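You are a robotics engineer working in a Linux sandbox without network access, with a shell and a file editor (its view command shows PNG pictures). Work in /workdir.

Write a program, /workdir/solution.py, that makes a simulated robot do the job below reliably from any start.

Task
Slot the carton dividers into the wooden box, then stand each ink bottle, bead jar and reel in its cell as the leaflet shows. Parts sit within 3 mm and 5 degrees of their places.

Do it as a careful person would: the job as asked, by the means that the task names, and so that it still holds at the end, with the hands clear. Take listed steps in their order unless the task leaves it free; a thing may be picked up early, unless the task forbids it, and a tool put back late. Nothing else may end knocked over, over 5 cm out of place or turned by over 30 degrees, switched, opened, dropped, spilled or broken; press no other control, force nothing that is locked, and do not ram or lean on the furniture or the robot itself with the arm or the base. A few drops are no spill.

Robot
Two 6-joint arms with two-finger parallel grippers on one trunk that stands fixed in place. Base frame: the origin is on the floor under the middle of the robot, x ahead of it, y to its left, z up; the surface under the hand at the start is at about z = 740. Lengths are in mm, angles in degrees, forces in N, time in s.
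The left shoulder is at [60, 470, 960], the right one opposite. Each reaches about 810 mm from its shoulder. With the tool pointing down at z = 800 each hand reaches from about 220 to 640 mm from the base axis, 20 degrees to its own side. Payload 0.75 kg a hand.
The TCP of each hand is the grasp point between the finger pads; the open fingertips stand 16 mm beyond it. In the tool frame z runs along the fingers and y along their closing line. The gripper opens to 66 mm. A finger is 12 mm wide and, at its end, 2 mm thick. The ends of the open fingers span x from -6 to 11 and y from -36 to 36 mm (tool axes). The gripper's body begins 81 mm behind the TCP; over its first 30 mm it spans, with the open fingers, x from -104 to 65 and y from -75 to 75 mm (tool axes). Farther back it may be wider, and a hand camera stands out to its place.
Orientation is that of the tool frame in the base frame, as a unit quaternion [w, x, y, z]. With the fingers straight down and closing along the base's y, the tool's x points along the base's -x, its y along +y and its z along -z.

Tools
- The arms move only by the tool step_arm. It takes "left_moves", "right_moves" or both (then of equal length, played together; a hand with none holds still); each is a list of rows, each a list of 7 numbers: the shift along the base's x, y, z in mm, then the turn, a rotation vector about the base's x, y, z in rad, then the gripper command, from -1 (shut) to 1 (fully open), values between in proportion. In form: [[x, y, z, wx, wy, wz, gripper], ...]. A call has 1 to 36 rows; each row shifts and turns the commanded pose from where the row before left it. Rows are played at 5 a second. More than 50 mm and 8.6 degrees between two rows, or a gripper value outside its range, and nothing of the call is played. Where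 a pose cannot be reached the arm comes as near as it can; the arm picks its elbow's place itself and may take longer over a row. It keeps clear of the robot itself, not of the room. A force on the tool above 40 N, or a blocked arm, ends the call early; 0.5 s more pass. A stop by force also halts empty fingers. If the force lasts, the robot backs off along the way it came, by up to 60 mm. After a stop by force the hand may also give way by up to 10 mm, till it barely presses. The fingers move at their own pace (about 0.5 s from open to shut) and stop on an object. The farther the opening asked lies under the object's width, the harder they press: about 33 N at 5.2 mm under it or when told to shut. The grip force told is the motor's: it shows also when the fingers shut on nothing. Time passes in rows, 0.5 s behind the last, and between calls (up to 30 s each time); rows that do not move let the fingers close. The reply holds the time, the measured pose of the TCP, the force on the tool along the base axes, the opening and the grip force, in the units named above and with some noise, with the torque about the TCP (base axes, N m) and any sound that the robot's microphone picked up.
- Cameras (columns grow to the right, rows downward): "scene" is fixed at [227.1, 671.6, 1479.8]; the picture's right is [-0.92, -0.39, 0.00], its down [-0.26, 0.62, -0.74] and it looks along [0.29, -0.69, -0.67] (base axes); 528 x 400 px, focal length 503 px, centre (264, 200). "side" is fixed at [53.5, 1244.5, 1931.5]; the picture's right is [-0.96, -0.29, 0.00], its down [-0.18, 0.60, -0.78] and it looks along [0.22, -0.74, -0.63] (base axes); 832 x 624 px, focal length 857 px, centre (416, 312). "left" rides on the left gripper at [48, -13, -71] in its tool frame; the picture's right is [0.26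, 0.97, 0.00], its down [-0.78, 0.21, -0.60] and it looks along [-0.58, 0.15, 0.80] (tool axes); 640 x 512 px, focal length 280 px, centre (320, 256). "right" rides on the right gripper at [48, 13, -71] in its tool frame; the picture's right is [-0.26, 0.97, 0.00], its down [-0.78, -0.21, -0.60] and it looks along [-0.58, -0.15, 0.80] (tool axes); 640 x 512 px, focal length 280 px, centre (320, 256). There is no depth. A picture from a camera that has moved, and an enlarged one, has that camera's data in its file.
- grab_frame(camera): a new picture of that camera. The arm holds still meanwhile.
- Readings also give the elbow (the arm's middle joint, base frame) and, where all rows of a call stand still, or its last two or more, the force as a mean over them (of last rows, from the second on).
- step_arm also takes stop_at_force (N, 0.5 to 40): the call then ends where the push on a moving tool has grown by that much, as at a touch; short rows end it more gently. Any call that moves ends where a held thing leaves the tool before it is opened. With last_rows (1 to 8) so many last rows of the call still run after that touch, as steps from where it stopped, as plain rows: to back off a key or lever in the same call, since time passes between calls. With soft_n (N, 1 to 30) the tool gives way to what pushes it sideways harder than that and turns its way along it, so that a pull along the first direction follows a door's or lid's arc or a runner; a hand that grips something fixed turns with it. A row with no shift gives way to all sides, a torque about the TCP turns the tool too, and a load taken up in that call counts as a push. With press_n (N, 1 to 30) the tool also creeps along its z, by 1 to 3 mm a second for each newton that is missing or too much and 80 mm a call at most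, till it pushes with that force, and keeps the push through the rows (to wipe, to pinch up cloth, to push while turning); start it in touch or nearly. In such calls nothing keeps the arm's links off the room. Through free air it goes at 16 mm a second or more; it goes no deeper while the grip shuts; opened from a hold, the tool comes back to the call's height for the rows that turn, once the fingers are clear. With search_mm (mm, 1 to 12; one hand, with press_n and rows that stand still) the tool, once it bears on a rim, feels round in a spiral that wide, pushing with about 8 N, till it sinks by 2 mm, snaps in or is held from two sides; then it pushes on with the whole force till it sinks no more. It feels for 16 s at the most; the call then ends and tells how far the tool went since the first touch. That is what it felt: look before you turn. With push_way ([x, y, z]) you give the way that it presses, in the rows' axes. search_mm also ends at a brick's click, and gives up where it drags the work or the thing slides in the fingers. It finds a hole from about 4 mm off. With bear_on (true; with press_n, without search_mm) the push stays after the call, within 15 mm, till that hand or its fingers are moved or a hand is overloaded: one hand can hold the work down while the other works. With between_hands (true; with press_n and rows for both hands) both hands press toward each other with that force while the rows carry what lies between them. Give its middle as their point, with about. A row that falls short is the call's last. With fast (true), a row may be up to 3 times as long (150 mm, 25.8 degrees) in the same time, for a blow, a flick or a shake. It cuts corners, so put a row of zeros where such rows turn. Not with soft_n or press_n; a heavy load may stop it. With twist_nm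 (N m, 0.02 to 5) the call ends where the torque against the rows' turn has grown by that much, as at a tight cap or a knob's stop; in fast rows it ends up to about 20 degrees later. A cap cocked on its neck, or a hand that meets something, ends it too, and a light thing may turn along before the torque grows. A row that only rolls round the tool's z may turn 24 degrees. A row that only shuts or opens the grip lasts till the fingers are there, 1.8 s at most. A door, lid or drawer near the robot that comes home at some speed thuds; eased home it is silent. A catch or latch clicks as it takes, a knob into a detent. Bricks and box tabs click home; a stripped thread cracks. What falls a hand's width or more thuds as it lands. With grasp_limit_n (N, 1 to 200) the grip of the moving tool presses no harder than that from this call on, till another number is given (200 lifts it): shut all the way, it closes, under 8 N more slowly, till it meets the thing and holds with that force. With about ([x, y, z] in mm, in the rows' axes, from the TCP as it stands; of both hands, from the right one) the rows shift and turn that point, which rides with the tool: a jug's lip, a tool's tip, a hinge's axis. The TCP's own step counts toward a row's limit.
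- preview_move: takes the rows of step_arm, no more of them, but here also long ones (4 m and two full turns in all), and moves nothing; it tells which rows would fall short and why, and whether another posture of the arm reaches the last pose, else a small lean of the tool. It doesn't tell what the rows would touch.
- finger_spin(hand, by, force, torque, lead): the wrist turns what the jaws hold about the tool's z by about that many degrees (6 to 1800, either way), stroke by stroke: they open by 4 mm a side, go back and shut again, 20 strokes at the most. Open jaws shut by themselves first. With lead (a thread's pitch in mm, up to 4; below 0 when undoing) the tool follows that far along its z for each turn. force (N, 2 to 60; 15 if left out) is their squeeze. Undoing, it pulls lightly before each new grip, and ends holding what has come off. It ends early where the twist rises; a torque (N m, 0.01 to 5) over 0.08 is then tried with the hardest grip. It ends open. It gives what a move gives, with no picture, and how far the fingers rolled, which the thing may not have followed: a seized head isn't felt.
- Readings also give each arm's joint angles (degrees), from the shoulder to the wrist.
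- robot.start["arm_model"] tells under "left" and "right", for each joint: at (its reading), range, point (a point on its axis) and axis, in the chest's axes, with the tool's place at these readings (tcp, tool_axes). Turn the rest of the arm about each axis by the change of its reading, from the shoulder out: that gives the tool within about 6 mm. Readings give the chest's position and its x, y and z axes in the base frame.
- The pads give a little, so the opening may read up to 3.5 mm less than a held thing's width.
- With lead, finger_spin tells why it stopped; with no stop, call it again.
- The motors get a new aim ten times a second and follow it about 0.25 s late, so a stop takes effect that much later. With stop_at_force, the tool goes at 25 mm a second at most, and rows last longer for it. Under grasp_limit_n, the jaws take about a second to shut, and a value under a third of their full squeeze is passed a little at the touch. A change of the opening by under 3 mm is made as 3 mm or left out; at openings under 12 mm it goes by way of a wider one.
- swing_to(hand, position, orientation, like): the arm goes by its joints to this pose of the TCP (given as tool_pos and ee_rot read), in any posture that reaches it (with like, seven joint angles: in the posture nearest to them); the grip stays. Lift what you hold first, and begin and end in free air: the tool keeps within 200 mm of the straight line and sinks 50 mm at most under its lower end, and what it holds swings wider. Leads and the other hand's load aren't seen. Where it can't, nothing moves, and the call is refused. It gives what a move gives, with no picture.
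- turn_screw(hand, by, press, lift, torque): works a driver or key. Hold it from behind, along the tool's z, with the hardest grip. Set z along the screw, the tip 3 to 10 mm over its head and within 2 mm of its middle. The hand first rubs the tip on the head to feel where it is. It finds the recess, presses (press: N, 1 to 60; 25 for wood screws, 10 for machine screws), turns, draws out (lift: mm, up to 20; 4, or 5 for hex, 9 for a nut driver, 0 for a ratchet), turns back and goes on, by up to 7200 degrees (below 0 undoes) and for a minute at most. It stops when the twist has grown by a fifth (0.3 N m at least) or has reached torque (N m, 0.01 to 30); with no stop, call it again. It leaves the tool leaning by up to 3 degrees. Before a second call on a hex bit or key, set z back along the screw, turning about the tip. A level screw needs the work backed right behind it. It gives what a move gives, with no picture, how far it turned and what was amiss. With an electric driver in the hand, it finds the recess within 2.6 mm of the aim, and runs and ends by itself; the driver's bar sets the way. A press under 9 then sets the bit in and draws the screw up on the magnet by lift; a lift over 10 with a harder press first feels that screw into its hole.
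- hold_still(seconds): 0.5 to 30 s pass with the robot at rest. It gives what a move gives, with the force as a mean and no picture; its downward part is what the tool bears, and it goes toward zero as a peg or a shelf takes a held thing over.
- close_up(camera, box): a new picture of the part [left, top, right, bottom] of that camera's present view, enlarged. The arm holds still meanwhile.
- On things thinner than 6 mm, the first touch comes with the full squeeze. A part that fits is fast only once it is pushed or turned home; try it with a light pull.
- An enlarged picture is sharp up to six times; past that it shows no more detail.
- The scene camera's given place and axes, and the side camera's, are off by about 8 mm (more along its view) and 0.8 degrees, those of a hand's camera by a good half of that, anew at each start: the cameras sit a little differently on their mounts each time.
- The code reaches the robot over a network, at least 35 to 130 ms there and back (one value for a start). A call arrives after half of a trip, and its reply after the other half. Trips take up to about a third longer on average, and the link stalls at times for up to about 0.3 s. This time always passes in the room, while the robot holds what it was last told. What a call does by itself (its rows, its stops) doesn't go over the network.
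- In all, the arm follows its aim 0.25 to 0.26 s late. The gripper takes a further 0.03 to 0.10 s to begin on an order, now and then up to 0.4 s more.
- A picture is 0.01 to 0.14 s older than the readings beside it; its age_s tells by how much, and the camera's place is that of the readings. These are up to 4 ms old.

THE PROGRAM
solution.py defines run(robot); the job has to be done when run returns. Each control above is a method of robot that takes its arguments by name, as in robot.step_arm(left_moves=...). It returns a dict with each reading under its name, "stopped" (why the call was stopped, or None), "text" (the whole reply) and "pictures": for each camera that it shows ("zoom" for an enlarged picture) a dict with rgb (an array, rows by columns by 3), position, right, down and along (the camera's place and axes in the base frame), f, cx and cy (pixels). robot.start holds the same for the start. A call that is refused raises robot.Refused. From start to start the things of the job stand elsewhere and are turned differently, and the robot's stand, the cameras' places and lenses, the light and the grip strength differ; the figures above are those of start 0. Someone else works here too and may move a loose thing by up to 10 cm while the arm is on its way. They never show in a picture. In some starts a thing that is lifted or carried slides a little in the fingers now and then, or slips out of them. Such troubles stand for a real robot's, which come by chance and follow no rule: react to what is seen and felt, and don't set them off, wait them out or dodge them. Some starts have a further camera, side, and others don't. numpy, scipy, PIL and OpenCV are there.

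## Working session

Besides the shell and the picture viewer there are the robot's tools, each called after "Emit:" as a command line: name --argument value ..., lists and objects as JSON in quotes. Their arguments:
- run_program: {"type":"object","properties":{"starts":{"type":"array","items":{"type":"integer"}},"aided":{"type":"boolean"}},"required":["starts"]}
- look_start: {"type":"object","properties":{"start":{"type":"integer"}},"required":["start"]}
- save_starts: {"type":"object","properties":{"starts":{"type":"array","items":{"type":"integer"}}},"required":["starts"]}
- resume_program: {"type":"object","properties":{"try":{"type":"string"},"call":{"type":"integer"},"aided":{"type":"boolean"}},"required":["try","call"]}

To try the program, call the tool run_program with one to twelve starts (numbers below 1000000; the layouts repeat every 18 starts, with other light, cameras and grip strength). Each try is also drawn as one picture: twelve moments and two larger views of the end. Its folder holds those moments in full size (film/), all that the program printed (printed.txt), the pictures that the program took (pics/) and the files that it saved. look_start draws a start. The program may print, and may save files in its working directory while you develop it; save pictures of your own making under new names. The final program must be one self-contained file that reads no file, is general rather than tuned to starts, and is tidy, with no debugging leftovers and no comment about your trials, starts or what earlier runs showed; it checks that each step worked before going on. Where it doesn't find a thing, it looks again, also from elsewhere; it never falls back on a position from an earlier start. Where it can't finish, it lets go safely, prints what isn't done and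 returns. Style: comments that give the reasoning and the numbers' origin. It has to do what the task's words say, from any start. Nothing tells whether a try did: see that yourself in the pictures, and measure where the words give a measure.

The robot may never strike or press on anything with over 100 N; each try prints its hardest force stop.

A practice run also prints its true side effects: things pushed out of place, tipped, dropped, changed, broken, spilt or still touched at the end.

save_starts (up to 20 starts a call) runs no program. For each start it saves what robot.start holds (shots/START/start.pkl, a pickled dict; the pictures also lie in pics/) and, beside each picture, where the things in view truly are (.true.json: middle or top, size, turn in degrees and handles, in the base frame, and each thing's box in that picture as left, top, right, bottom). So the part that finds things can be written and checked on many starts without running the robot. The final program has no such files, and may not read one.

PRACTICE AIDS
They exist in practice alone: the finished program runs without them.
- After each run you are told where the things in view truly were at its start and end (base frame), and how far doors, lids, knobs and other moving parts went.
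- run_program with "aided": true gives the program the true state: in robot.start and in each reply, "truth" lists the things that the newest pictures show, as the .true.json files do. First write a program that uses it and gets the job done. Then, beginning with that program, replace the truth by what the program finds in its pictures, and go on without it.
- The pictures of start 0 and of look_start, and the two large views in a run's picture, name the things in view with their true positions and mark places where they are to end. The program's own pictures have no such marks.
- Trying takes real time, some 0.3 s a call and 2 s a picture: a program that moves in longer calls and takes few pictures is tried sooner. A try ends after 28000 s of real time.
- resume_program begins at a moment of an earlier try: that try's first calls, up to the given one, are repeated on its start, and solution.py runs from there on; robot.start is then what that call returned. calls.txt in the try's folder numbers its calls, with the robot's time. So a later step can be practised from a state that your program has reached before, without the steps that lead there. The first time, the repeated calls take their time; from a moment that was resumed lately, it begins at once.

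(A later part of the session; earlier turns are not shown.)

```bash
cd /workdir && cat src/04_things.py src/05_find.py
```

```text
# ---------------------------------------------------------------- the things (sizes as measured in close-ups)

PITCH = 45.0                        # of the cells
FLOOR, RIM = 5.0, 27.0              # heights in the box, over the mat
BOX_OUTER, BOX_INNER = np.array([72.5, 95.0]), np.array([66.5, 89.0])
MOUTH = 2.9                         # half the width of the funnel that each groove and slot begins with
CARD, CARD_HEIGHT = 2.0, 22.0
IN_CELL = 8.0                       # as far as an item can be from the middle of its cell


def block_distance(points, middles, halves):
    d = np.abs(points[..., None, :] - middles) - halves
    return (norm(np.maximum(d, 0)) + np.minimum(d.max(-1), 0)).min(-1)


class Thing:
    """Something rigid, made of blocks. Its pose is None while nobody knows where it is."""

    def __init__(self, name, middles, halves):
        self.name, self.colour, self.pose, self.last_pose = name, name, None, None
        self.home = None            # its place in the box's frame
        self.middles, self.halves = np.array(middles, float), np.array(halves, float)
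        self.hull = corners((self.middles - self.halves).min(0), (self.middles + self.halves).max(0))
        self.middle = self.hull.mean(0)
        self.size = norm(self.hull[0] - self.middle)

    @property
    def centre(self):
        return self.pose(self.middle)

    def lose(self):
        self.pose, self.last_pose = None, self.pose

    def distance(self, points):
        return block_distance(self.pose.local(points), self.middles, self.halves)

    def hides(self, eye, points):
        a = self.pose.local(points)[:, None]
        way = self.pose.local(eye) - a + 1e-9
        near, far = (self.middles - self.halves - 0.5 - a) / way, (self.middles + self.halves + 0.5 - a) / way
        return (np.minimum(near, far).max(-1).clip(0) < np.maximum(near, far).min(-1).clip(None, 1)).any(1)


class Box(Thing):
    """Origin on the mat under its middle, x away from the red wall."""

    def __init__(self):
        (x, y), (wide, long) = (BOX_OUTER + BOX_INNER) / 2, BOX_OUTER
        super().__init__("box", [(0, 0, FLOOR / 2), (x, 0, RIM / 2), (-x, 0, RIM / 2), (0, y, RIM / 2), (0, -y, RIM / 2)],
                         [(wide, long, FLOOR / 2)] + [(3, long, RIM / 2)] * 2 + [(wide, 3, RIM / 2)] * 2)
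        self.edges = along_lines([line for x, y in (BOX_OUTER, BOX_INNER) for s in (-1, 1)
                                  for line in (((s * x, -y, RIM), (s * x, y, RIM)), ((-x, s * y, RIM), (x, s * y, RIM)))], 4)

    def outline(self, eye):
        return *self.edges, np.ones(len(self.edges[0]), bool)


class Rack(Thing):
    """The small blocks between which a divider stands at first."""

    def __init__(self, pose):
        super().__init__("rack", [(-35, 0, 4), (35, 0, 4)], [(6.5, 8, 4)] * 2)
        self.pose = pose


class Gripper(Thing):
    """A shut hand, as something that the other hand has to keep clear of."""

    def __init__(self):
        blocks = np.r_[BODY, [[(-13, -16, -14), (14, 16, 15.4)], [(-24, -29, -62), (22, 29, -14)]]]
        super().__init__("hand", blocks.mean(1), np.ptp(blocks, axis=1) / 2)


class Divider(Thing):
    """Origin in the middle of its lower edge, x along it, z up."""

    PLAY = np.array([1.5, 0.4, 1.5, 0.01, 0.03, 0.006])     # how it may sit otherwise in the fingers than thought

    def __init__(self, name, half, slots):
        super().__init__(name, [(0, 0, CARD_HEIGHT / 2)], [(half, CARD / 2, CARD_HEIGHT / 2)])
        self.half, self.slots = half, np.array(slots)
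        self.skin = along_lines([((-half, 0, z), (half, 0, z)) for z in (0, CARD_HEIGHT)], 6)[0]
        lengthwise = [((-half, y, z), (half, y, z)) for y in (-1, 1) for z in (0, CARD_HEIGHT)]
        ends = [((x, y, 1), (x, y, CARD_HEIGHT - 1)) for x in (-half, half) for y in (-1, 1)]
        self.edges = [np.concatenate(part) for part in zip(along_lines(lengthwise, 4), along_lines(ends, 2))]

    def outline(self, eye, fine=True):
        """The edges of those faces that the eye sees."""
        points, ways = self.edges
        toward, out = eye - points, np.sign(points - self.middle)
        faces = toward * out > 0
        return points, ways, faces[:, 1] | np.where(ways[:, 0] > 0.5, faces[:, 2], faces[:, 0])


class Item(Thing):
    """A bottle, jar or reel. Origin in the middle of its foot, z up its axis."""

    PLAY = np.array([1.2, 0.5, 1.2, 0.012, 0.02, 0.012])
    # Drums as radius, bottom, top, and the rounding of their lower and upper edge (0: no edge to be seen).
    DRUMS = {"bottle": [(16.0, 0, 36.4, 1.6, 4.5), (10.3, 36.4, 58, 0, 1.9)],
             "jar": [(17.0, 0, 47, 2.1, 2.1)],
             "reel": [(16.0, 0, 4, 1, 0), (15.0, 4, 48, 0, 0), (16.0, 48, 52, 0, 1.1)]}

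    def __init__(self, colour, kind):
        self.kind, self.drums = kind, self.DRUMS[kind]
        self.radius, self.height = self.drums[0][0], self.drums[-1][2]
        super().__init__(f"{colour} {kind}", [(0, 0, self.height / 2)], [(self.radius, self.radius, self.height / 2)])
        self.colour = colour
        self.hull = self.skin = np.concatenate([ring(12) * r + Z * z for r, low, high, _, _ in self.drums for z in (low, high)])

    @property
    def stands(self):
        return self.pose.R[2, 2] > 0.9

    def distance(self, points):
        p = self.pose.local(points)
        d = np.array([np.stack([norm(p[..., :2]) - r, np.abs(p[..., 2] - (low + high) / 2) - (high - low) / 2], -1)
                      for r, low, high, _, _ in self.drums])
        return (norm(np.maximum(d, 0)) + np.minimum(d.max(-1), 0)).min(0)

    def hides(self, eye, points):
        way = unit(eye - points)
        nearest = ((self.centre - points) * way).sum(1)
        steps = np.clip(nearest[:, None] + np.arange(-24, 25, 4), 0, norm(eye - points)[:, None])
        return self.distance(points[:, None] + steps[..., None] * way[:, None]).min(1) < 1

    def outline(self, eye, fine=True):
        """Where the lines of sight graze the drums' sides and rounded edges."""
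        n = 32 if fine else 16
        off_axis, toward = np.hypot(eye[0], eye[1]), rot_z(np.arctan2(eye[1], eye[0]))
        out, parts = ring(n) @ toward.T, []
        for r, low, high, below, above in self.drums:
            for z, rounding, up in ((low, below, -1), (high, above, 1)):
                if rounding:
                    core = out * (r - rounding) + Z * (z - up * rounding)
                    outward, upward = ((eye - core) * out).sum(1), (eye[2] - core[:, 2]) * up
                    slope = np.arctan2(-outward * np.sign(upward), np.abs(upward))[:, None]
                    ends = np.pi / 2 if z in (0, self.height) else 0.6     # a shoulder goes on into the neck
                    parts.append((core + rounding * (out * np.cos(slope) + Z * up * np.sin(slope)),
                                  out @ rot_z(np.pi / 2).T, (slope[:, 0] > 0) & (slope[:, 0] < ends)))
            heights = np.arange(low + (8 if low else 3), high - 3, 100 / n)
            for side in (-1, 1):
                graze = toward @ rot_z(side * np.arccos(min(r / (off_axis + 1e-9), 1)))[:, 0]
                parts.append((graze * r + np.outer(heights, Z), np.outer(heights > 0, Z), (heights > 0) & (off_axis > 1.5 * r)))
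        return [np.concatenate(part) for part in zip(*parts)]


def ring(n):
    a = np.arange(n) * 2 * np.pi / n
    return np.stack([np.cos(a), np.sin(a), np.zeros(n)], 1)


def outline_at(thing, pose, view, *options):
    points, ways, facing = thing.outline(pose.local(view.pose.p), *options)
    return pose(points), ways @ pose.R.T, facing


# The leaflet's view from above: the far row first, each row from the left as seen from the red wall.
LEAFLET = [("bottle", ("red", "yellow", "green", "blue")),
           ("jar", ("pink", "teal", "purple", "orange")),
           ("reel", ("white", "brown", "grey", "black"))]


class Scene:
    """All that is on the table, as far as it is known."""

    def __init__(self, mat):
        self.mat, self.box, self.gripper = mat, Box(), Gripper()
        self.dividers, self.items, self.racks = [], [], []
        for x in (0.5, -0.5):
            self.dividers.append(Divider("long divider", 91.5, (-PITCH, 0, PITCH)))
            self.dividers[-1].home = Pose([x * PITCH, 0, FLOOR], rot_z(-np.pi / 2))
        for y in (-1, 0, 1):
            self.dividers.append(Divider("short divider", 69.0, (-PITCH / 2, PITCH / 2)))
            self.dividers[-1].home = Pose([0, y * PITCH, FLOOR])
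        for row, (kind, colours) in enumerate(LEAFLET):
            for column, colour in enumerate(colours):
                self.items.append(Item(colour, kind))
                self.items[-1].home = Pose([(1 - row) * PITCH, (1.5 - column) * PITCH, FLOOR])
        self.parts = self.dividers + self.items

    def things(self, *but):
        return [t for t in [self.box, self.gripper] + self.parts if t.pose is not None and t not in but]

    def lost(self):
        return [t for t in [self.box] + self.parts if t.pose is None]

    @contextmanager
    def supposing(self, poses):
        """For planning: these things have these poses meanwhile."""
        before = {thing: thing.pose for thing in poses}
        for thing in poses:
            thing.pose = poses[thing]
        try:
            yield
        finally:
            for thing in poses:
                thing.pose = before[thing]

    def in_box(self, points):
        return self.box.pose is not None and (np.abs(self.box.pose.local(points)[..., :2]) < BOX_INNER).all(-1)

    def move_box(self, pose):
        """The box is loose, and what is in it goes along."""
        before = self.box.pose = self.box.pose or self.box.last_pose
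        for part in self.parts:
            if self.error(part) < IN_CELL:
                part.pose = pose @ before.inv() @ part.pose
        self.box.pose = pose

    def error(self, part):
        """How far a part is from its place, in mm; infinite if it leans by more than 3 degrees."""
        if part.pose is None or self.box.pose is None:
            return np.inf
        seen = (self.box.pose @ part.home).inv() @ part.pose
        aligned = min(seen.R[2, 2], abs(seen.R[0, 0]) if isinstance(part, Divider) else 1)
        return norm(seen.p) if aligned > np.cos(3 * DEG) else np.inf

    def off_mat(self, points):
        return (np.abs(self.mat.local(points)[..., :2]) - MAT_HALF).max(-1)

    def ground(self, points):
        return np.where(self.off_mat(points) < 0, MAT_Z, TABLE_Z) + FLOOR * self.in_box(points)

    def in_sight(self, *but):
        def test(view, points):
            free, middle = np.ones(len(points), bool), points.mean(0)
            way, size = unit(view.pose.p - middle), norm(points - middle).max()
            for thing in self.things(*but):
                if norm(np.cross(thing.centre - middle, way)) < thing.size + size:
                    free &= ~thing.hides(view.pose.p, points)
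            return free
        return test

    def distance(self, points, *but, most=30.0):
        """How near each point comes to a thing."""
        d = np.full(len(points), most)
        for thing in self.things(*but) + self.racks:
            near = norm(points - thing.centre) < thing.size + most
            if near.any():
                d[near] = np.minimum(d[near], thing.distance(points[near]))
        return d

    def over_ground(self, points):
        """How near each point comes to the table or the mat."""
        beside, over = self.off_mat(points), points[..., 2] - MAT_Z
        return np.minimum(np.hypot(beside.clip(0), over.clip(0)) + np.maximum(beside, over).clip(None, 0),
                          points[..., 2] - TABLE_Z)


# ---------------------------------------------------------------- finding the things

# Median colours under the light of MAT_COLOUR.
COLOURS = {"red": (130, 32, 23), "yellow": (214, 157, 43), "green": (46, 85, 42), "blue": (43, 56, 108),
           "pink": (212, 145, 164), "teal": (58, 106, 96), "purple": (110, 70, 116), "orange": (175, 92, 37),
           "white": (190, 169, 151), "brown": (95, 57, 38), "grey": (115, 105, 99), "black": (57, 50, 48),
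           "long divider": (42, 62, 55), "short divider": (120, 87, 33), "wood": (225, 180, 125), "wall": (160, 58, 48)}
TOP_LEVELS = {"white": 5.52, "grey": 5.08, "black": 4.22}
SHADES = np.array([[1, 0, 1 / 3], [-1, 1, 1 / 3], [0, -1, 1 / 3]], np.float32)     # to two tints and a level


def colour_match(log, colour, light):
    """From 0 to 1. Shade changes the level much, sheen the saturation, but neither changes the hue."""
    plain = np.log(np.array(COLOURS[colour]) + 8)
    burnt = np.minimum(plain + 0.3, np.log(255 + 8) - light)        # its lit side in an overexposed picture
    seen, gap = (log - np.float32(light)) @ SHADES, np.inf
    for own in np.float32([plain, burnt] if (burnt < plain + 0.25).any() else [plain]) @ SHADES:
        d, strength = seen - own, norm(own[:2])
        hue = unit(own[:2] + 1e-6)
        gap = np.minimum(gap, ((d[..., 0] * hue[0] + d[..., 1] * hue[1]) / (0.04 + 0.27 * strength)) ** 2
                         + ((d[..., 0] * hue[1] - d[..., 1] * hue[0]) / (0.04 + 0.07 * strength)) ** 2
                         + (d[..., 2] / 0.36) ** 2)
    return np.clip(1.4 - gap / 8, 0, 1)


def lying(heading):
    """Axes of an item on its side, with its top toward the heading."""
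    return rot_z(heading) @ rot_y(np.pi / 2)


def end_for_end(item):
    return item.pose @ Pose(Z * item.height, rot_x(np.pi))


def lid_is_at_foot(scene, jar, view):
    """Beads show in a jar up to its plain lid. Tells whether a near picture has them at the supposed top."""
    toward = unit(jar.pose.local(view.pose.p) * [1, 1, 0]) * jar.radius
    band = np.array([rot_z(a * DEG) @ toward + Z * z for a in range(-50, 51, 4) for z in np.arange(3.5, 10, 0.8)])
    speckle, amounts = norm(view.smooth - blur(view.smooth, 3)), []
    for pose in (jar.pose, end_for_end(jar) @ Pose(R=rot_z(-2 * np.arctan2(toward[1], toward[0])))):
        uv = view.px(pose(band))
        use = view.shows(uv) & scene.in_sight(jar)(view, pose(band))
        amounts.append(np.median(sample(speckle, uv[use])) if use.sum() > 40 else np.nan)
    say("  speckle", np.array(amounts) * 10)  #DEV
    return amounts[1] > 1.5 * amounts[0]


def fit_on_ground(scene, thing, pose, views, mm, reaches, rise=1e-3):
    """Refine the pose of a thing that rests on something level. Gives the pose and the fit."""
    centre = Pose(pose(thing.middle), pose.R)

    def placed(x):
        return centre.nudged(np.r_[x[:3], 0, 0, x[3]]) @ Pose(-thing.middle)
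    fit = fit_edges(lambda x, view: outline_at(thing, placed(x), view), [mm, mm, rise, mm / thing.size],
                    views, reaches, scene.in_sight(thing))
    return placed(fit.x), fit


def shade_fits(scene, item, pose, views):
    """White, grey and black differ by level alone. That is told best where the item is lit as the mat is."""
    if item.colour not in TOP_LEVELS:
        return True
    if pose.R[2, 2] > 0.5:
        points = pose(ring(12) * 8 + Z * item.height)
    else:
        points = pose(np.outer(np.linspace(6, item.height - 6, 12), Z)) + Z * (item.radius - 1)
    gaps = np.zeros(len(TOP_LEVELS))
    for view in views:
        uv = view.px(points)
        use = view.shows(uv) & scene.in_sight(item)(view, points)
        if use.sum() > 5:
            expected = np.minimum(np.array(list(TOP_LEVELS.values())) + view.light.mean(), np.log(255))
            gaps += (expected - np.median(sample(view.log, uv[use]).mean(1))) ** 2 * max(unit(view.pose.p - points[0])[2] - 0.2, 0)
    return gaps[list(TOP_LEVELS).index(item.colour)] <= gaps.min()


def rim_score(item, pose, views, mm, shifts=np.zeros((1, 3))):
    """For the pose under each shift: the share of its outline with its colour inside and another outside."""
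    total, shown, centre = np.zeros(len(shifts)), 5.0, pose(item.middle)
    for view in views:
        weight = np.clip(2 - norm(centre - view.pose.p) / 320, 0, 1)
        if weight > 0 and view.inside(view.px(centre), -60):
            points, ways, facing = outline_at(item, pose, view, False)
            points, out = points[facing], unit(np.cross(ways, view.pose.p - points))[facing]
            out *= mm * np.sign(dot(points - centre, out))[:, None]
            within, outside = view.px(np.stack([points - out, points + out])[:, None] + shifts[:, None])
            use, colour = view.shows(within) * view.shows(outside) * weight, sample(view.smooth, within)
            step = np.clip((norm(colour - sample(view.smooth, outside)) - 0.05) / 0.25, 0, 1)
            total, shown = total + dot(use * step, colour_match(colour, item.colour, view.light)), shown + use.sum(1)
    return total / shown


class Finder:
    """Searches located pictures. Colours, laid on a chart of the table, tell where; outlines decide."""

    CELL = 2.5

    def __init__(self, scene, views):
        self.scene, self.views, self.layers = scene, views, {}
        x, y = np.meshgrid(np.arange(-330, 270, self.CELL), np.arange(-540, 540, self.CELL), indexing="ij")
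        self.places = scene.mat(np.stack([x, y, 0 * x], -1))
        self.places[..., 2] = scene.ground(self.places)

    def layer(self, height):
        """For each picture: where the chart's places at that height are in it, and how much it counts there."""
        if height not in self.layers:
            points = self.places + Z * height
            self.layers[height] = [(uv, view.shows(uv) * np.clip(2 - norm(points - view.pose.p) / 320, 0, 1))
                                   for view in self.views for uv in [view.px(points).astype(np.float32)]]
        return self.layers[height]

    def chart(self, height, judge):
        total, weights = np.zeros(self.places.shape[:2], np.float32), 0.1
        for (uv, weight), view in zip(self.layer(height), self.views):
            total[weight > 0] += judge(view, uv[weight > 0]) * weight[weight > 0]
            weights = weights + weight
        return np.float32(total / weights)

    def colour_chart(self, colour, height):
        return self.chart(height, lambda view, uv: colour_match(sample(view.smooth, uv), colour, view.light))

    def best_match(self, patterns, yaws):
        """Lay patterns (chart, points, weight) on their charts: the best score and yaw at each place."""
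        best, best_yaw, half = np.full(self.places.shape[:2], -9.0), np.zeros(self.places.shape[:2]), 56
        for yaw in yaws:
            score = 0
            for chart, points, weight in patterns:
                kernel = np.zeros((2 * half + 1, 2 * half + 1), np.float32)
                np.add.at(kernel, tuple(np.round(points @ rot_z(yaw).T / self.CELL + half).astype(int).T[:2]), weight / len(points))
                score = score + cv2.filter2D(chart, -1, kernel, borderType=cv2.BORDER_CONSTANT)
            best_yaw[score > best] = yaw
            best = np.maximum(best, score)
        return best, best_yaw

    def peaks(self, score, yaw, count, least):
        for _ in range(count):
            at = np.unravel_index(score.argmax(), score.shape)
            if score[at] > least:
                yield Pose(self.places[at], self.scene.mat.R @ rot_z(yaw[at]))
            score = np.where(norm(self.places - self.places[at]) < 20, -9, score)

    def box(self):
        box, (x, y) = self.scene.box, (BOX_OUTER + BOX_INNER) / 2
        front = along_lines([((-x, -y, 0), (-x, y, 0))], 4)[0]
        others = along_lines([((x, -y, 0), (x, y, 0)), ((-x, y, 0), (x, y, 0)), ((-x, -y, 0), (x, -y, 0))], 4)[0]
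        paler = self.chart(RIM, lambda view, uv: (sample(view.smooth, uv) - view.light - MAT_COLOUR)[:, 0] > 0.2)
        wood = self.colour_chart("wood", RIM) * paler
        patterns = [(self.colour_chart("wall", RIM), front, 1.0),
                    (wood, np.r_[others, others * 1.1], np.repeat([2.0, -2.0], len(others)))]
        for pose in self.peaks(*self.best_match(patterns, np.arange(-180, 180, 3) * DEG), 3, 0.5):
            pose, fit = fit_on_ground(self.scene, box, pose, self.views, 3, (4, 3, 2))
            if fit.share > 0.6 and fit.hits > 150:
                self.scene.move_box(pose)
                return

    def dividers(self, wanted):
        for name in {d.name for d in wanted}:
            left = [d for d in wanted if d.name == name]
            half = left[0].half
            line = np.outer(np.arange(-half - 14, half + 15, 2), X)
            chart = (self.colour_chart(name, 10) + self.colour_chart(name, 19)) * (self.scene.off_mat(self.places) < 0)
            weight = np.r_[np.where(np.abs(line[:, 0]) < half, 1.5, -1.5), np.full(2 * len(line), -0.4)]
            match = self.best_match([(chart, np.r_[line, line + 9 * Y, line - 9 * Y], weight)], np.arange(-180, 0, 2) * DEG)
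            for pose in self.peaks(*match, 20, 0.2):
                if left and self.scene.distance(pose([left[0].middle]))[0] > 3:
                    # The two edges of its top are easily mistaken for each other, hence several starts.
                    pose = fit_on_ground(self.scene, left[0], pose, self.views, 3, (6, 3))[0]
                    pose, fit = max((fit_on_ground(self.scene, left[0], pose @ Pose(y * Y), self.views, 2, (2, 2))
                                     for y in (-CARD, 0, CARD)), key=lambda found: found[1].hits)
                    if fit.share > 0.6 and fit.hits > 40 and fit.spread[:2].max() < 1:
                        left.pop().pose = pose

    def guesses(self, item, likely, attitudes):
        """The best few poses on the likely cells of the chart, which are taken tile by tile."""
        cells, found = np.argwhere(likely), []
        tiles = cells[:, 0] // 16 * 1000 + cells[:, 1] // 16
        for tile in np.unique(tiles):
            places = self.places[tuple(cells[tiles == tile].T)]
            for R in attitudes:
                rise = item.height / 2 if R[2, 2] > 0.5 else item.radius
                pose = Pose(places.mean(0) + Z * rise - R @ item.middle, R)
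                score = rim_score(item, pose, self.views, 2.5, places - places.mean(0))
                found.append((score.max(), pose.shifted(places[score.argmax()] - places.mean(0))))
        return [pose for score, pose in sorted(found, key=lambda f: -f[0])[:4] if score > 0.3]

    def judged(self, item, pose):
        pose, fit = fit_on_ground(self.scene, item, pose, self.views, 3, (6, 3, 2))
        if self.scene.distance(pose([item.middle]), item)[0] < 12 or not shade_fits(self.scene, item, pose, self.views):
            return 0, pose
        return (fit.hits / (fit.shown + 8) + rim_score(item, pose, self.views, 1.5)[0]) / 2, pose

    def items(self, wanted, enough=0.6):
        steps = {view: blur(norm(view.smooth - blur(view.smooth, 2.5)), 9) for view in self.views}
        near_edges = self.chart(16, lambda view, uv: sample(steps[view], uv) > 0.016)       # even surfaces give 0.01
        for item in sorted(wanted, key=lambda item: item.kind == "reel"):
            # Standing or lying, an item fills a ball 16 mm over the ground.
            chart = blur(self.colour_chart(item.colour, 16), 2.5) * (near_edges > 0.4)
            likely = chart > max(0.3, 0.6 * chart.max())
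            likely[likely] = self.scene.distance(self.places[likely] + 16 * Z, item) > 10
            best = (0, None)
            turn = 360 if item.kind == "bottle" else 180
            for attitudes in ([np.eye(3)], [lying(a * DEG) for a in range(0, turn, 15)]):
                if best[0] < 0.75:
                    best = max([best] + [self.judged(item, pose) for pose in self.guesses(item, likely, attitudes)],
                               key=lambda found: found[0])
                likely[::2] = likely[:, ::2] = False
            item.score = best[0]  #DEV
            if best[0] > enough:
                item.pose = best[1]
                foot, top = self.scene.off_mat(item.pose([0 * Z, item.height * Z]))
                if item.kind != "bottle" and top < foot - 1:
                    item.pose = end_for_end(item)       # the ends look alike from afar; it may have toppled off the mat

    def all_lost(self):
        lost = self.scene.lost()
        if self.scene.box in lost:
            self.box()
        self.dividers([thing for thing in lost if isinstance(thing, Divider)])
        self.items([thing for thing in lost if isinstance(thing, Item)])
```

```bash
cd /workdir && cat src/06_plan.py
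```

```text
# ---------------------------------------------------------------- planning

CRUISE = MAT_Z + FLOOR + 58 + 20    # nothing travels lower than 20 mm over a bottle in the box
GAPE = 7.0                          # room between each finger and the thing it is about to take
LET_GO = 3.5                        # and the thing that it has let go
REGRASP, HAND_OVER = 6.0, 3.0       # what one more pick and place, or a change of hands, weighs against a poor posture

# Points all over the gripper's body and over one finger.
BODY_POINTS = np.concatenate([list(itertools.product(*[np.linspace(a, b, int((b - a) / 22) + 2) for a, b in block.T]))
                              for block in BODY])
_back = np.array([0, 3, 6, 10, 14, 19, 25, 32, 40, 50, 62.0])      # from the fingertip
FINGER_POINTS = np.concatenate([
    np.c_[np.maximum(-2.04 - 0.364 * _back, -24) * (1 - t) + (7.74 + 0.197 * _back) * t, y, 15.4 - _back]
    for t in (0, 0.33, 0.67, 1) for y in (0.102 * _back, 2.04 + 0.446 * _back)])


def finger_points(opening):
    return np.concatenate([on_finger(FINGER_POINTS, side, opening) for side in (-1, 1)])


def beyond(value, easy, limit):
    """A cost that is 0 up to the easy value, 4 at the limit, and infinite past it."""
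    t = np.clip((value - easy) / (limit - easy), 0, None)
    return np.where(t > 1, np.inf, 4 * t * t)


def posture_cost(q):
    """Keeps off the joints' ends, and off a stretched arm and a straight wrist, where the arm is erratic."""
    q = np.moveaxis(q, -1, 0) / DEG
    return (np.maximum(beyond(q[2] - STRAIGHT / DEG, 42, 16), beyond(q[1], 55, 69.8)) + beyond(q[2], 140, 165)
            + beyond(np.abs(q[3]), 80, 150) + beyond(q[4], 35, 13) + beyond(q[4], 105, 123) + beyond(np.abs(q[5]), 160, 172))


def room_cost(scene, tool, opening, *but):
    """How tight it is around the hand."""
    fingers, body = tool(finger_points(opening)), tool(BODY_POINTS)
    x, y, z = scene.mat.local(body).T
    easel = np.maximum(MAT_HALF[0] + 20 + 0.4 * z - x, np.abs(y) - 200)     # the leaflet leans behind the mat
    return (beyond(scene.distance(fingers, *but).min(), 7, 1.5) + beyond(scene.over_ground(fingers).min(), 5, 1.5)
            + beyond(min(scene.distance(body, *but).min(), scene.over_ground(body).min(), easel.min()), 22, 3))


def arm_balls(arm, q):
    """Middles and radii of balls that cover the forearm, the hand and what it holds."""
    joints, tool = arm.chain.frames(q + arm.errors[:6])[0] + arm.errors[12:], arm.true_pose(q)
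    hand = np.r_[BODY_POINTS, finger_points(arm.opening)[::5]]
    if arm.held:
        hand = np.r_[hand, arm.hold(arm.held.skin)]
    return np.r_[np.linspace(joints[2], joints[3], 8), tool(hand)], np.r_[np.full(8, 45), np.full(len(hand), 3)]


def gap_between(balls, others):
    return (cdist(balls[0], others[0]) - balls[1][:, None] - others[1]).min()


class Grasp:
    """The tool's pose in a thing's frame, the thing's width there, and a cost for its drawbacks."""

    def __init__(self, tool, width, cost=0.0):
        self.tool, self.width, self.cost = tool, width, cost


def grasps_of(thing):
    def grasp(point, lean, flipped, width, cost):
        # The camera looks 37 degrees ahead of the fingers, so a flipped, leaning hand sees from above.
        R = tool_axes(0, lean * DEG, flipped)
        poor_view = ((min(lean, 50) - 10) / 40) ** 2 if flipped else (min(lean, 50) / 45) ** 2
        return Grasp(Pose(point - R @ PAD, R), width, cost + poor_view)
    if isinstance(thing, Divider):
        # Between the slots, and 5 mm under the top edge, so that the tips stay over the rack's blocks.
        return [grasp([x, 0, CARD_HEIGHT - 5], lean, flipped, CARD, (x / 50) ** 2)
                for x in np.r_[thing.slots[0] - 19, thing.slots[:-1] + PITCH / 2, thing.slots[-1] + 19]
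                for lean in range(0, 46, 5) for flipped in (False, True)]
    top, body = 2 * thing.drums[-1][0], 2 * thing.radius
    return ([grasp(Z * (thing.height - (7.5 if thing.kind == "bottle" else 11)), lean, flipped, top, 0)
             for lean in range(0, 61, 4) for flipped in (False, True)]
            + [grasp(Z * (thing.height - 4), lean, False, top, 1) for lean in range(40, 65, 3)]
            + [grasp(Z * 26, lean, flipped, body, 1.5) for lean in [*range(36, 60, 4), *range(60, 141, 10)] for flipped in (False, True)])


class Place:
    """A pose for a thing, with the cost of each arm, spin of the thing and grasp for holding it there."""

    def __init__(self, pose, cost=0.0, gape=GAPE, other_hand=None):
        self.pose, self.cost, self.gape, self.other_hand = pose, cost, gape, other_hand

    def tabulate(self, scene, arms, thing, grasps):
        self.scene, self.thing, self.grasps = scene, thing, grasps
        upright = self.pose.R[2, 2] > 0.5
        spins = [0, 180] if isinstance(thing, Divider) else range(0, 360, 6) if upright else [0, -10, 10, -20, 20]
        self.axes = np.array([self.pose.R @ rot_z(spin * DEG) for spin in spins])
        self.tools = Pose(self.pose.p + np.einsum("sij,gj->sgi", self.axes, [g.tool.p for g in grasps]),
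                          self.axes[:, None] @ np.array([g.tool.R for g in grasps]))
        self.table = np.array([np.maximum(*[posture_cost(arm.rough_joints(self.tools.shifted(Z * z))) for z in (0, 60)])
                               for arm in arms])
        self.table[:, self.tools.R[..., 2, 2] > -0.4] = np.inf
        if not upright:
            # Held far from its middle, a lying item would swivel in the fingers.
            self.table += (np.array(spins)[:, None] / 12) ** 2 + [9 * (g.tool(PAD)[2] > 32) for g in grasps]
        self.checked = ~np.isfinite(self.table)

    def tool(self, spin, grasp):
        return Pose(self.tools.p[spin, grasp], self.tools.R[spin, grasp])

    def check(self, arm, grasp):
        """Room is dear to work out, so it is only added where a plan leads. Tells whether it was all in."""
        costs, was_in = self.table[arm, :, grasp], True
        while not self.checked[arm, costs.argmin(), grasp]:
            spin, was_in = costs.argmin(), False
            with self.scene.supposing({self.scene.gripper: self.other_hand}):
                costs[spin] += room_cost(self.scene, self.tool(spin, grasp), self.grasps[grasp].width + 2 * self.gape, self.thing)
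            self.checked[arm, spin, grasp] = True
        return was_in

    def best(self, arm, grasp):
        return Pose(self.pose.p, self.axes[self.table[arm, :, grasp].argmin()])


class Meeting(Place):
    """In the air between the shoulders. The hand that brings a divider there should keep to its own side."""

    def __init__(self, scene, arm):
        super().__init__(Pose([scene.mat.p[0] - 100, arm.errors[13], CRUISE + 45], rot_z(np.pi / 2)))
        self.across = arm.sign * Y

    def tabulate(self, scene, arms, thing, grasps):
        super().tabulate(scene, arms, thing, grasps)
        over = (self.tools.p - self.pose.p) @ self.across + (self.across @ self.tools.R @ BODY_POINTS.T).max(-1)
        self.table += np.clip(over + 30, 0, None) / 12


class Hop:
    """One pick and place: the thing's pose at both ends, spun as the grasp needs it, and the whole plan's cost."""

    def __init__(self, arm, grasp, gape, start, end, last, cost):
        self.arm, self.grasp, self.gape = arm, grasp, gape
        self.start, self.end, self.last, self.cost = start, end, last, cost


def cost_of(hop):
    return hop.cost if hop else np.inf


def resting_places(scene, item):
    """Free spots to put an item down between two grasps: on the mat, or on the bare table in front of it."""
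    spots = scene.mat(list(itertools.product(range(-230, 71, 10), range(-320, 321, 10), [0])))
    spots[:, 2] = scene.ground(spots)
    room = scene.distance(spots + 4 * Z, item, most=70.0)
    room = np.minimum(room, np.minimum(np.abs(scene.off_mat(spots)) * 1.5, 70))
    cost = beyond(room, 65, 32) / 2 + 0.7 * (scene.off_mat(spots) > 0) + np.abs(spots[:, 1]) / 1000
    places, beds = [], 0
    while np.isfinite(cost.min()) and len(places) < 16 + 12 * beds:
        best = cost.argmin()
        places.append(Place(Pose(spots[best]), cost[best]))
        if not item.stands and room[best] > 50 and beds < 4:
            beds += 1
            places += [Place(Pose(spots[best] + Z * item.radius - R @ item.middle, R), cost[best] + 1)
                       for R in map(lying, np.arange(12) * 30 * DEG)]
        cost[norm(spots - spots[best]) < 65] = np.inf
    return places


def cheapest_hop(scene, arms, thing, places, direct=True):
    """The first hop on the cheapest way from the first place to the last, or None."""
    holder = next((arm for arm in arms if arm.held is thing), None)
    grasps = grasps_of(thing) + ([Grasp(holder.hold.inv(), holder.width)] if holder else [])
    for place in places:
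        place.tabulate(scene, arms, thing, grasps)
    if holder:
        places[0].table[:], places[0].checked[:] = np.inf, True
        places[0].table[arms.index(holder), 0, -1] = 0
    own, stay = np.tile([g.cost for g in grasps], len(arms)), np.array([p.cost + REGRASP for p in places])
    costs = np.array([p.table.min(1).ravel() for p in places])
    hops = (costs[:, None] + costs + own).min(2)
    while True:
        hops[0, -1] = hops[0, -1] if direct else np.inf
        to_go = np.r_[np.full(len(places) - 1, np.inf), 0]
        for _ in range(4):
            to_go[:-1] = (hops + stay + to_go)[:-1, 1:].min(1)
        if not np.isfinite(to_go[0]):
            return None
        way, here, changed = [], 0, set()
        while here < len(places) - 1:
            there = 1 + (hops[here] + stay + to_go)[1:].argmin()
            arm, grasp = divmod((costs[here] + costs[there] + own).argmin(), len(grasps))
            changed |= {i for i in (here, there) if not places[i].check(arm, grasp)}
            way.append((arm, grasp, there))
            here = there
        if not changed:
            arm, grasp, there = way[0]
            return Hop(arms[arm], grasps[grasp], places[0].gape, places[0].best(arm, grasp),
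                       places[there].best(arm, grasp), len(way) == 1, to_go[0] - REGRASP)
        for i in changed:
            costs[i] = places[i].table.min(1).ravel()
            hops[i] = hops[:, i] = (costs[i] + costs + own).min(1)


def here_and_home(scene, part):
    return (Place(part.pose, gape=LET_GO if scene.in_box(part.centre) else GAPE),
            Place(scene.box.pose @ part.home, gape=LET_GO))


def plan_item(scene, arms, item, direct=True):
    """The next hop toward the item's cell: straight there if that is easy, else by way of resting places."""
    here, home = here_and_home(scene, item)
    hop = cheapest_hop(scene, arms, item, [here, home]) if direct else None
    if cost_of(hop) > REGRASP:
        hop = cheapest_hop(scene, arms, item, [here, *resting_places(scene, item), home], direct)
    return hop


def plan_taking_over(scene, taker, divider, pose, other_hand):
    return cheapest_hop(scene, [taker], divider, [Place(pose, other_hand=other_hand), here_and_home(scene, divider)[1]])


def plan_divider(scene, arms, divider):
    """Straight to its grooves or, where one arm can't well reach both them and the divider, to the other hand."""
    here, home = here_and_home(scene, divider)
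    best = cheapest_hop(scene, arms, divider, [here, home])
    for giver in arms:
        if cost_of(best) > HAND_OVER and giver.partner.held is not divider:
            hop = cheapest_hop(scene, [giver], divider, [here, Meeting(scene, giver)])
            if hop:
                # Only slotting it in needs a good posture: the way to the meeting counts for little.
                onward = plan_taking_over(scene, giver.partner, divider, hop.end, hop.end @ hop.grasp.tool)
                hop.last, hop.cost = False, HAND_OVER + hop.cost / 4 + cost_of(onward)
                best = hop if hop.cost < cost_of(best) else best
    return best


def viewpoints(scene, arm, target, distance, tilt=20, turn=0):
    """Tool poses that show the target in the free upper part of the picture, and the grid too; best first."""
    found, toward = [], target - arm.chain.shoulder
    for swing, lean in itertools.product(range(-90, 91, 15), range(-20, 45, 8)):
        R = tool_axes(np.arctan2(toward[1], toward[0]) + (turn + swing) * DEG * arm.sign, lean * DEG)
        sight = R @ arm.mount.R @ unit(np.array([0, -0.45, 1]))
        tool = Pose(target - sight * distance - R @ arm.mount.p, R)
        grid = (tool @ arm.mount).local(scene.mat(GRID_AT[::5]))
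        x, y = (grid[:, :2] / grid[:, 2:].clip(1)).T
        seen = (grid[:, 2] < 450) & (np.abs(y) < 0.9) & (np.abs(x) < np.where(y < -0.3, 1.1, 0.35))
        cost = (posture_cost(arm.rough_joints(tool)) + ((np.arccos(-sight[2]) / DEG - tilt) / 20) ** 2 + (swing / 40) ** 2
                + beyond(seen.sum(), 35, 4) + beyond(tool(BODY_POINTS)[:, 2].min(), CRUISE + 20, CRUISE))
        if np.isfinite(cost) and tool.p[2] > CRUISE + 16:
            found.append((cost, tool))
    return [tool for _, tool in sorted(found, key=lambda f: f[0])]
```

```bash
cd /workdir && cat src/07_hands.py
```

```text
# ---------------------------------------------------------------- looking, moving, taking and letting go

ALONG_PADS = np.array([1, 0, 1, 0, 1, 0])       # the shifts and the turn by which a held thing can slide


class Hands:
    """Both arms in the scene."""

    def __init__(self, robot, scene):
        self.robot, self.scene = robot, scene
        self.arms = left, right = [Arm(robot, "left"), Arm(robot, "right")]
        left.partner, right.partner = right, left

    def nearest(self, point):
        return sorted(self.arms, key=lambda arm: norm(point - arm.errors[12:] - arm.chain.shoulder))

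    # -- looking

    def look(self, arm):
        """A picture from the hand, located by the mat's grid or, failing that, by the box."""
        view, practice = arm.picture(), len(arm.samples)
        expected = view.pose  #DEV
        self.carry_along()
        cover = view.hidden.copy()
        for thing in self.scene.things():
            view.paint(cover, thing.pose(thing.hull))
        # How far the arm's model may be off shrinks as it learns from more postures.
        mm, rad = (16, 0.05) if practice == 0 else (5, 0.02) if practice < 4 else (3, 0.01)
        info = locate_view(view, self.scene.mat, cover, mm, rad)
        if info is not None:
            arm.light = view.light
        elif practice >= 4 and self.scene.box.pose:
            info = self.locate_by_box(view)
        if info is not None:
            view.pose = arm.learn(view.pose, info)
        by = "-" if info is None else "grid" if view.light is arm.light else "box"  #DEV
        view.light, view.located = arm.light, info is not None
        arm.view = view
        self.hide_other_hand(arm, view)
        self.carry_along()
        noteview(self, arm, view, by=by, moved=view.pose.minus(expected))  #DEV
        return view

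    def zoom(self, arm, thing):
        view = arm.close_up(thing.pose(thing.hull))
        self.hide_other_hand(arm, view)
        noteview(self, arm, view, zoom=True)  #DEV
        return view

    def hide_other_hand(self, arm, view):
        other = arm.partner
        for points in [corners(*block) for block in BODY] + [on_finger(FINGER_HULL, s, other.opening) for s in (-1, 1)]:
            view.paint(view.hidden, other.pose(points))

    def carry_along(self):
        for arm in self.arms:
            if arm.held:
                arm.held.pose = arm.pose @ arm.hold

    def locate_by_box(self, view):
        box = self.scene.box
        fit = fit_edges(lambda x, v: outline_at(box, v.pose @ v.pose.nudged(x).inv() @ box.pose, v),
                        [1.0] * 3 + [0.004] * 3, [view], (4, 2, 2), self.scene.in_sight(box))
        if fit.hits < 30 or fit.share < 0.6:
            return None
        view.pose = view.pose.nudged(fit.x)
        return fit.info

    def look_at(self, arm, target, distance, tilt=20, turn=0, beside=False):
        """Go where the target shows well, and look. Beside the other arm, that one must stay where it is."""
        for tool in viewpoints(self.scene, arm, target, distance, tilt, turn)[:25]:
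            if not beside or self.arms_gap(arm, self.route(arm, tool)) > 25:
                self.travel(arm, tool, None if arm.held else OPEN)
                return self.look(arm)
        return None

    # -- moving

    def lowest(self, arm, pose):
        """How far down the hand reaches, with what it holds, even if that has swivelled a little."""
        points = [BODY_POINTS, finger_points(OPEN)]
        if arm.held:
            points += [arm.hold_after(arm.slid + [0, 0, 0, 0, a * DEG, 0])(arm.held.hull) for a in (-12, 12)]
        return pose(np.concatenate(points))[:, 2].min()

    def raised(self, arm, pose, height=CRUISE):
        return pose.shifted(Z * max(0, height - self.lowest(arm, pose)))

    def route(self, arm, goal):
        """Joint readings for the way straight up, across by the joints, and down to the goal or to cruise height."""
        for height in CRUISE + np.array([0, 20, 45, 80]):
            up = []
            if self.lowest(arm, arm.pose) < height - 5:
                up = arm.straight(arm.pose, arm.q, self.raised(arm, arm.pose, height), 18)
                up += up[-1:]       # the arm trails its aim by a row, and would cut the corner
            over = self.raised(arm, goal, height)
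            across = arm.between(up[-1] if up else arm.q, arm.joints(over), 40, 7.5 * DEG)
            if min(self.lowest(arm, arm.true_pose(q)) for q in across) > CRUISE - 6:
                break
        return up + across + (arm.straight(over, across[-1], self.raised(arm, goal), 18) if height > CRUISE else [])

    def arms_gap(self, arm, path):
        others = arm_balls(arm.partner, arm.partner.q)
        return min(gap_between(arm_balls(arm, q), others) for q in path)

    def travel(self, arm, goal, opening=None):
        """To the goal, or to cruise height over it. The fingers go to the opening once they are clear."""
        path = self.route(arm, goal)
        if self.arms_gap(arm, path + [arm.joints(goal)]) < 25:
            self.park(arm.partner)
        self.check(arm, arm.follow(path, opening=opening))

    def park(self, arm):
        """Draw the hand back toward its own shoulder, which is always away from the other arm."""
        out = unit((arm.pose.p - arm.chain.shoulder) * [1, 1, 0])
        heading = np.clip(np.arctan2(out[1], out[0]), -20 * DEG, 20 * DEG)
        rest = Pose(arm.chain.shoulder + rot_z(heading) @ [330, 0, 20], tool_axes(heading, 0))
        self.check(arm, arm.follow(self.route(arm, rest)))

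    def check(self, arm, stopped):
        self.carry_along()
        if arm.held and not self.has_it(arm):
            raise Failed(f"the {arm.held.name} slipped out of the {arm.hand} hand")
        if stopped:
            raise Failed(f"the {arm.hand} arm was stopped: {stopped}")

    def has_it(self, arm):
        """A divider keeps the fingers 1.1 mm apart."""
        return arm.opening > arm.empty + 0.5

    def move(self, arm, goal, mm=12.0):
        self.check(arm, arm.line(goal, mm))

    def rise(self, arm):
        """Straight up to cruise height; slowly while the fingers, or what they hold, are still among things."""
        low = arm.pose.shifted(10 * Z)
        path = arm.straight(arm.pose, arm.q, low, 3.5)
        self.check(arm, arm.follow(path + arm.straight(low, path[-1], self.raised(arm, low), 14)))

    # -- measuring

    def refit(self, thing, views, mm=2.5):
        """Correct a resting thing's pose from near pictures. Gives None if they don't show its place."""
        scale = max(view.f / norm(thing.centre - view.pose.p) for view in views)
        pose, fit = fit_on_ground(self.scene, thing, thing.pose, views, mm, (max(3, 1.5 * mm * scale), 4, 2, 2),
                                  0.02 if thing is self.scene.box else 0.3 if views[0].located else 1.0)
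        say("  refit", thing.name, views[0].located, pose(thing.middle) - thing.centre, fit.share, fit.shown)  #DEV
        if fit.share < 0.45 or fit.hits < 10:
            return None if fit.shown < 20 else False
        if thing is self.scene.box:
            self.scene.move_box(pose)
        thing.pose = pose
        return True

    def confirm(self, thing, views, mm=2.5):
        if self.refit(thing, views, mm) is False and not self.refit(thing, views, 2.5 * mm):
            thing.lose()
            raise Failed(f"the {thing.name} is not where it was")

    def confirm_neighbours(self, thing, view):
        """One of them that has been moved might now stand where the hand is about to go."""
        for item in self.scene.items:
            if item is not thing and item.pose and norm(item.centre - thing.centre) < 170 and view.located:
                fit = fit_on_ground(self.scene, item, item.pose, [view], 2.5, (6, 3, 2))[1]
                if fit.shown > 30 and fit.share < 0.3:
                    item.lose()
                    raise Failed(f"the {item.name} is not where it was")

    def measure_hold(self, arm, views):
        """Correct the held thing's pose in the tool. It may have slid along the pads or swivelled between them."""
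        thing, tool = arm.held, arm.pose

        def fitted(start, spread):
            fit = fit_edges(lambda x, view: outline_at(thing, tool @ arm.hold_after(start + x), view), spread, views,
                            (8, 4, 2, 2), self.scene.in_sight(thing))
            colour = rim_score(thing, tool @ arm.hold_after(start + fit.x), views, 1.5)[0]
            return fit.hits / (fit.shown + 4) + colour / 4, start + fit.x
        best = fitted(arm.slid * ALONG_PADS, thing.PLAY)
        first = best[0]  #DEV
        if best[0] < 0.8:
            slides = np.array(list(itertools.product(np.arange(-12, 13, 1.5), [0], np.arange(-9, 16, 1.5))))
            guesses = []
            for swivel in np.arange(-60 * DEG, 60 * DEG, 2 / thing.size):
                score = rim_score(thing, tool @ arm.hold_after(np.r_[0, 0, 0, Y * swivel]), views, 2.5, slides @ tool.R.T)
                guesses.append((score.max(), np.r_[slides[score.argmax()], Y * swivel]))
            for _, guess in sorted(guesses, key=lambda g: -g[0])[:4]:
                other = fitted(guess, 2 * thing.PLAY)
                best = other if other[0] > best[0] + 0.06 else best
        say("  hold", thing.name, first, best[0], best[1][:3], best[1][3:] / DEG, "opening", arm.opening)  #DEV
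        if best[0] > 0.55:
            arm.slid = best[1]
            self.carry_along()
        return best[0] > 0.55

    def watch(self, arm, target, normal=None):
        """Bring the other hand where it sees from the side what this one holds, if need be along a normal."""
        watcher, points = arm.partner, arm.held.pose(arm.held.skin)
        points, toward, turn = np.r_[points, points + target - arm.held.centre], target - watcher.chain.shoulder, 0
        if normal is not None:
            normal = normal * np.sign(normal @ toward)
            turn = 0.8 * wrap(np.arctan2(normal[1], normal[0]) - np.arctan2(toward[1], toward[0])) / DEG * watcher.sign

        def serves(view):
            sight = (target - view.pose.p) * [1, 1, 0]
            return (view.located and 130 < norm(sight) < 330 and view.shows(view.px(points)).mean() > 0.7
                    and (normal is None or unit(sight) @ normal > 0.85))
        for distance, tilt in ((270, 52), (320, 52), (250, 42), (380, 45)):
            if watcher.view and serves(watcher.view):
                return
            self.look_at(watcher, (target + arm.held.centre) / 2, distance, tilt, turn, beside=True)
        if not watcher.view:
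            raise Failed(f"there is no room to watch the {arm.held.name}")

    def inspect(self, arm):
        """Measure the box and the held thing from both hands at one moment."""
        views = [self.zoom(arm.partner, arm.held), self.look(arm)]
        self.confirm(self.scene.box, views, 1.2)
        return self.measure_hold(arm, views)

    # -- taking and letting go

    def grip(self, arm, thing, grasp):
        """Centre the open fingers on the thing and shut them."""
        arm.settle(thing.pose @ grasp.tool, limits(0.8, 1.8, 1.2), PAD, 5)
        say("  at grasp", arm.miss(thing.pose @ grasp.tool, PAD) * [1, 1, 1, 57.3, 57.3, 57.3])  #DEV
        hold, opening = arm.pose.inv() @ thing.pose, arm.grip
        arm.set_grip(grasp.width + 4, grasp.width + 1, 0)
        say("  shut", grasp.width, arm.opening, arm.squeeze)  #DEV
        # The pads give, so the opening reads up to 3.5 mm under a thing's width.
        if not (self.has_it(arm) and grasp.width - 5 < arm.opening < grasp.width + 2.5):
            arm.set_grip(opening)
            thing.lose()
            raise Failed(f"the {arm.hand} hand missed the {thing.name}")
        pinched = hold(hold.local(PAD) * ([1, 0, 1] if isinstance(thing, Divider) else Z))
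        arm.held, arm.width = thing, grasp.width
        arm.gripped, arm.slid = hold.shifted(-Y * pinched[1]), np.zeros(6)      # the fingers push it to their middle

    def take(self, thing, hop):
        arm, grasp = hop.arm, hop.grasp
        thing.pose, mm = hop.start, 0.7 if isinstance(thing, Divider) else 2.5
        self.travel(arm, thing.pose @ grasp.tool, OPEN)
        view = self.look(arm)
        self.confirm(thing, [view], mm)
        self.confirm_neighbours(thing, view)
        if thing.name.endswith("jar") and not thing.stands and lid_is_at_foot(self.scene, thing, view):
            thing.pose = end_for_end(thing)
            raise Failed(f"the {thing.name} lies the other way round")
        over = self.raised(arm, thing.pose @ grasp.tool, CRUISE - 12)
        self.check(arm, arm.line(over, opening=grasp.width + 2 * hop.gape))
        arm.settle(over, limits(hop.gape / 4, 4, 1.5), PAD, 4)
        self.move(arm, (thing.pose @ grasp.tool).shifted(2 * Z), 9)
        self.confirm(thing, [self.look(arm)], mm)
        self.grip(arm, thing, grasp)
        self.rise(arm)

    def let_go(self, arm):
        self.carry_along()
        arm.held = None
        arm.set_grip(arm.opening, arm.opening + 3, arm.width + 2 * LET_GO)
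```

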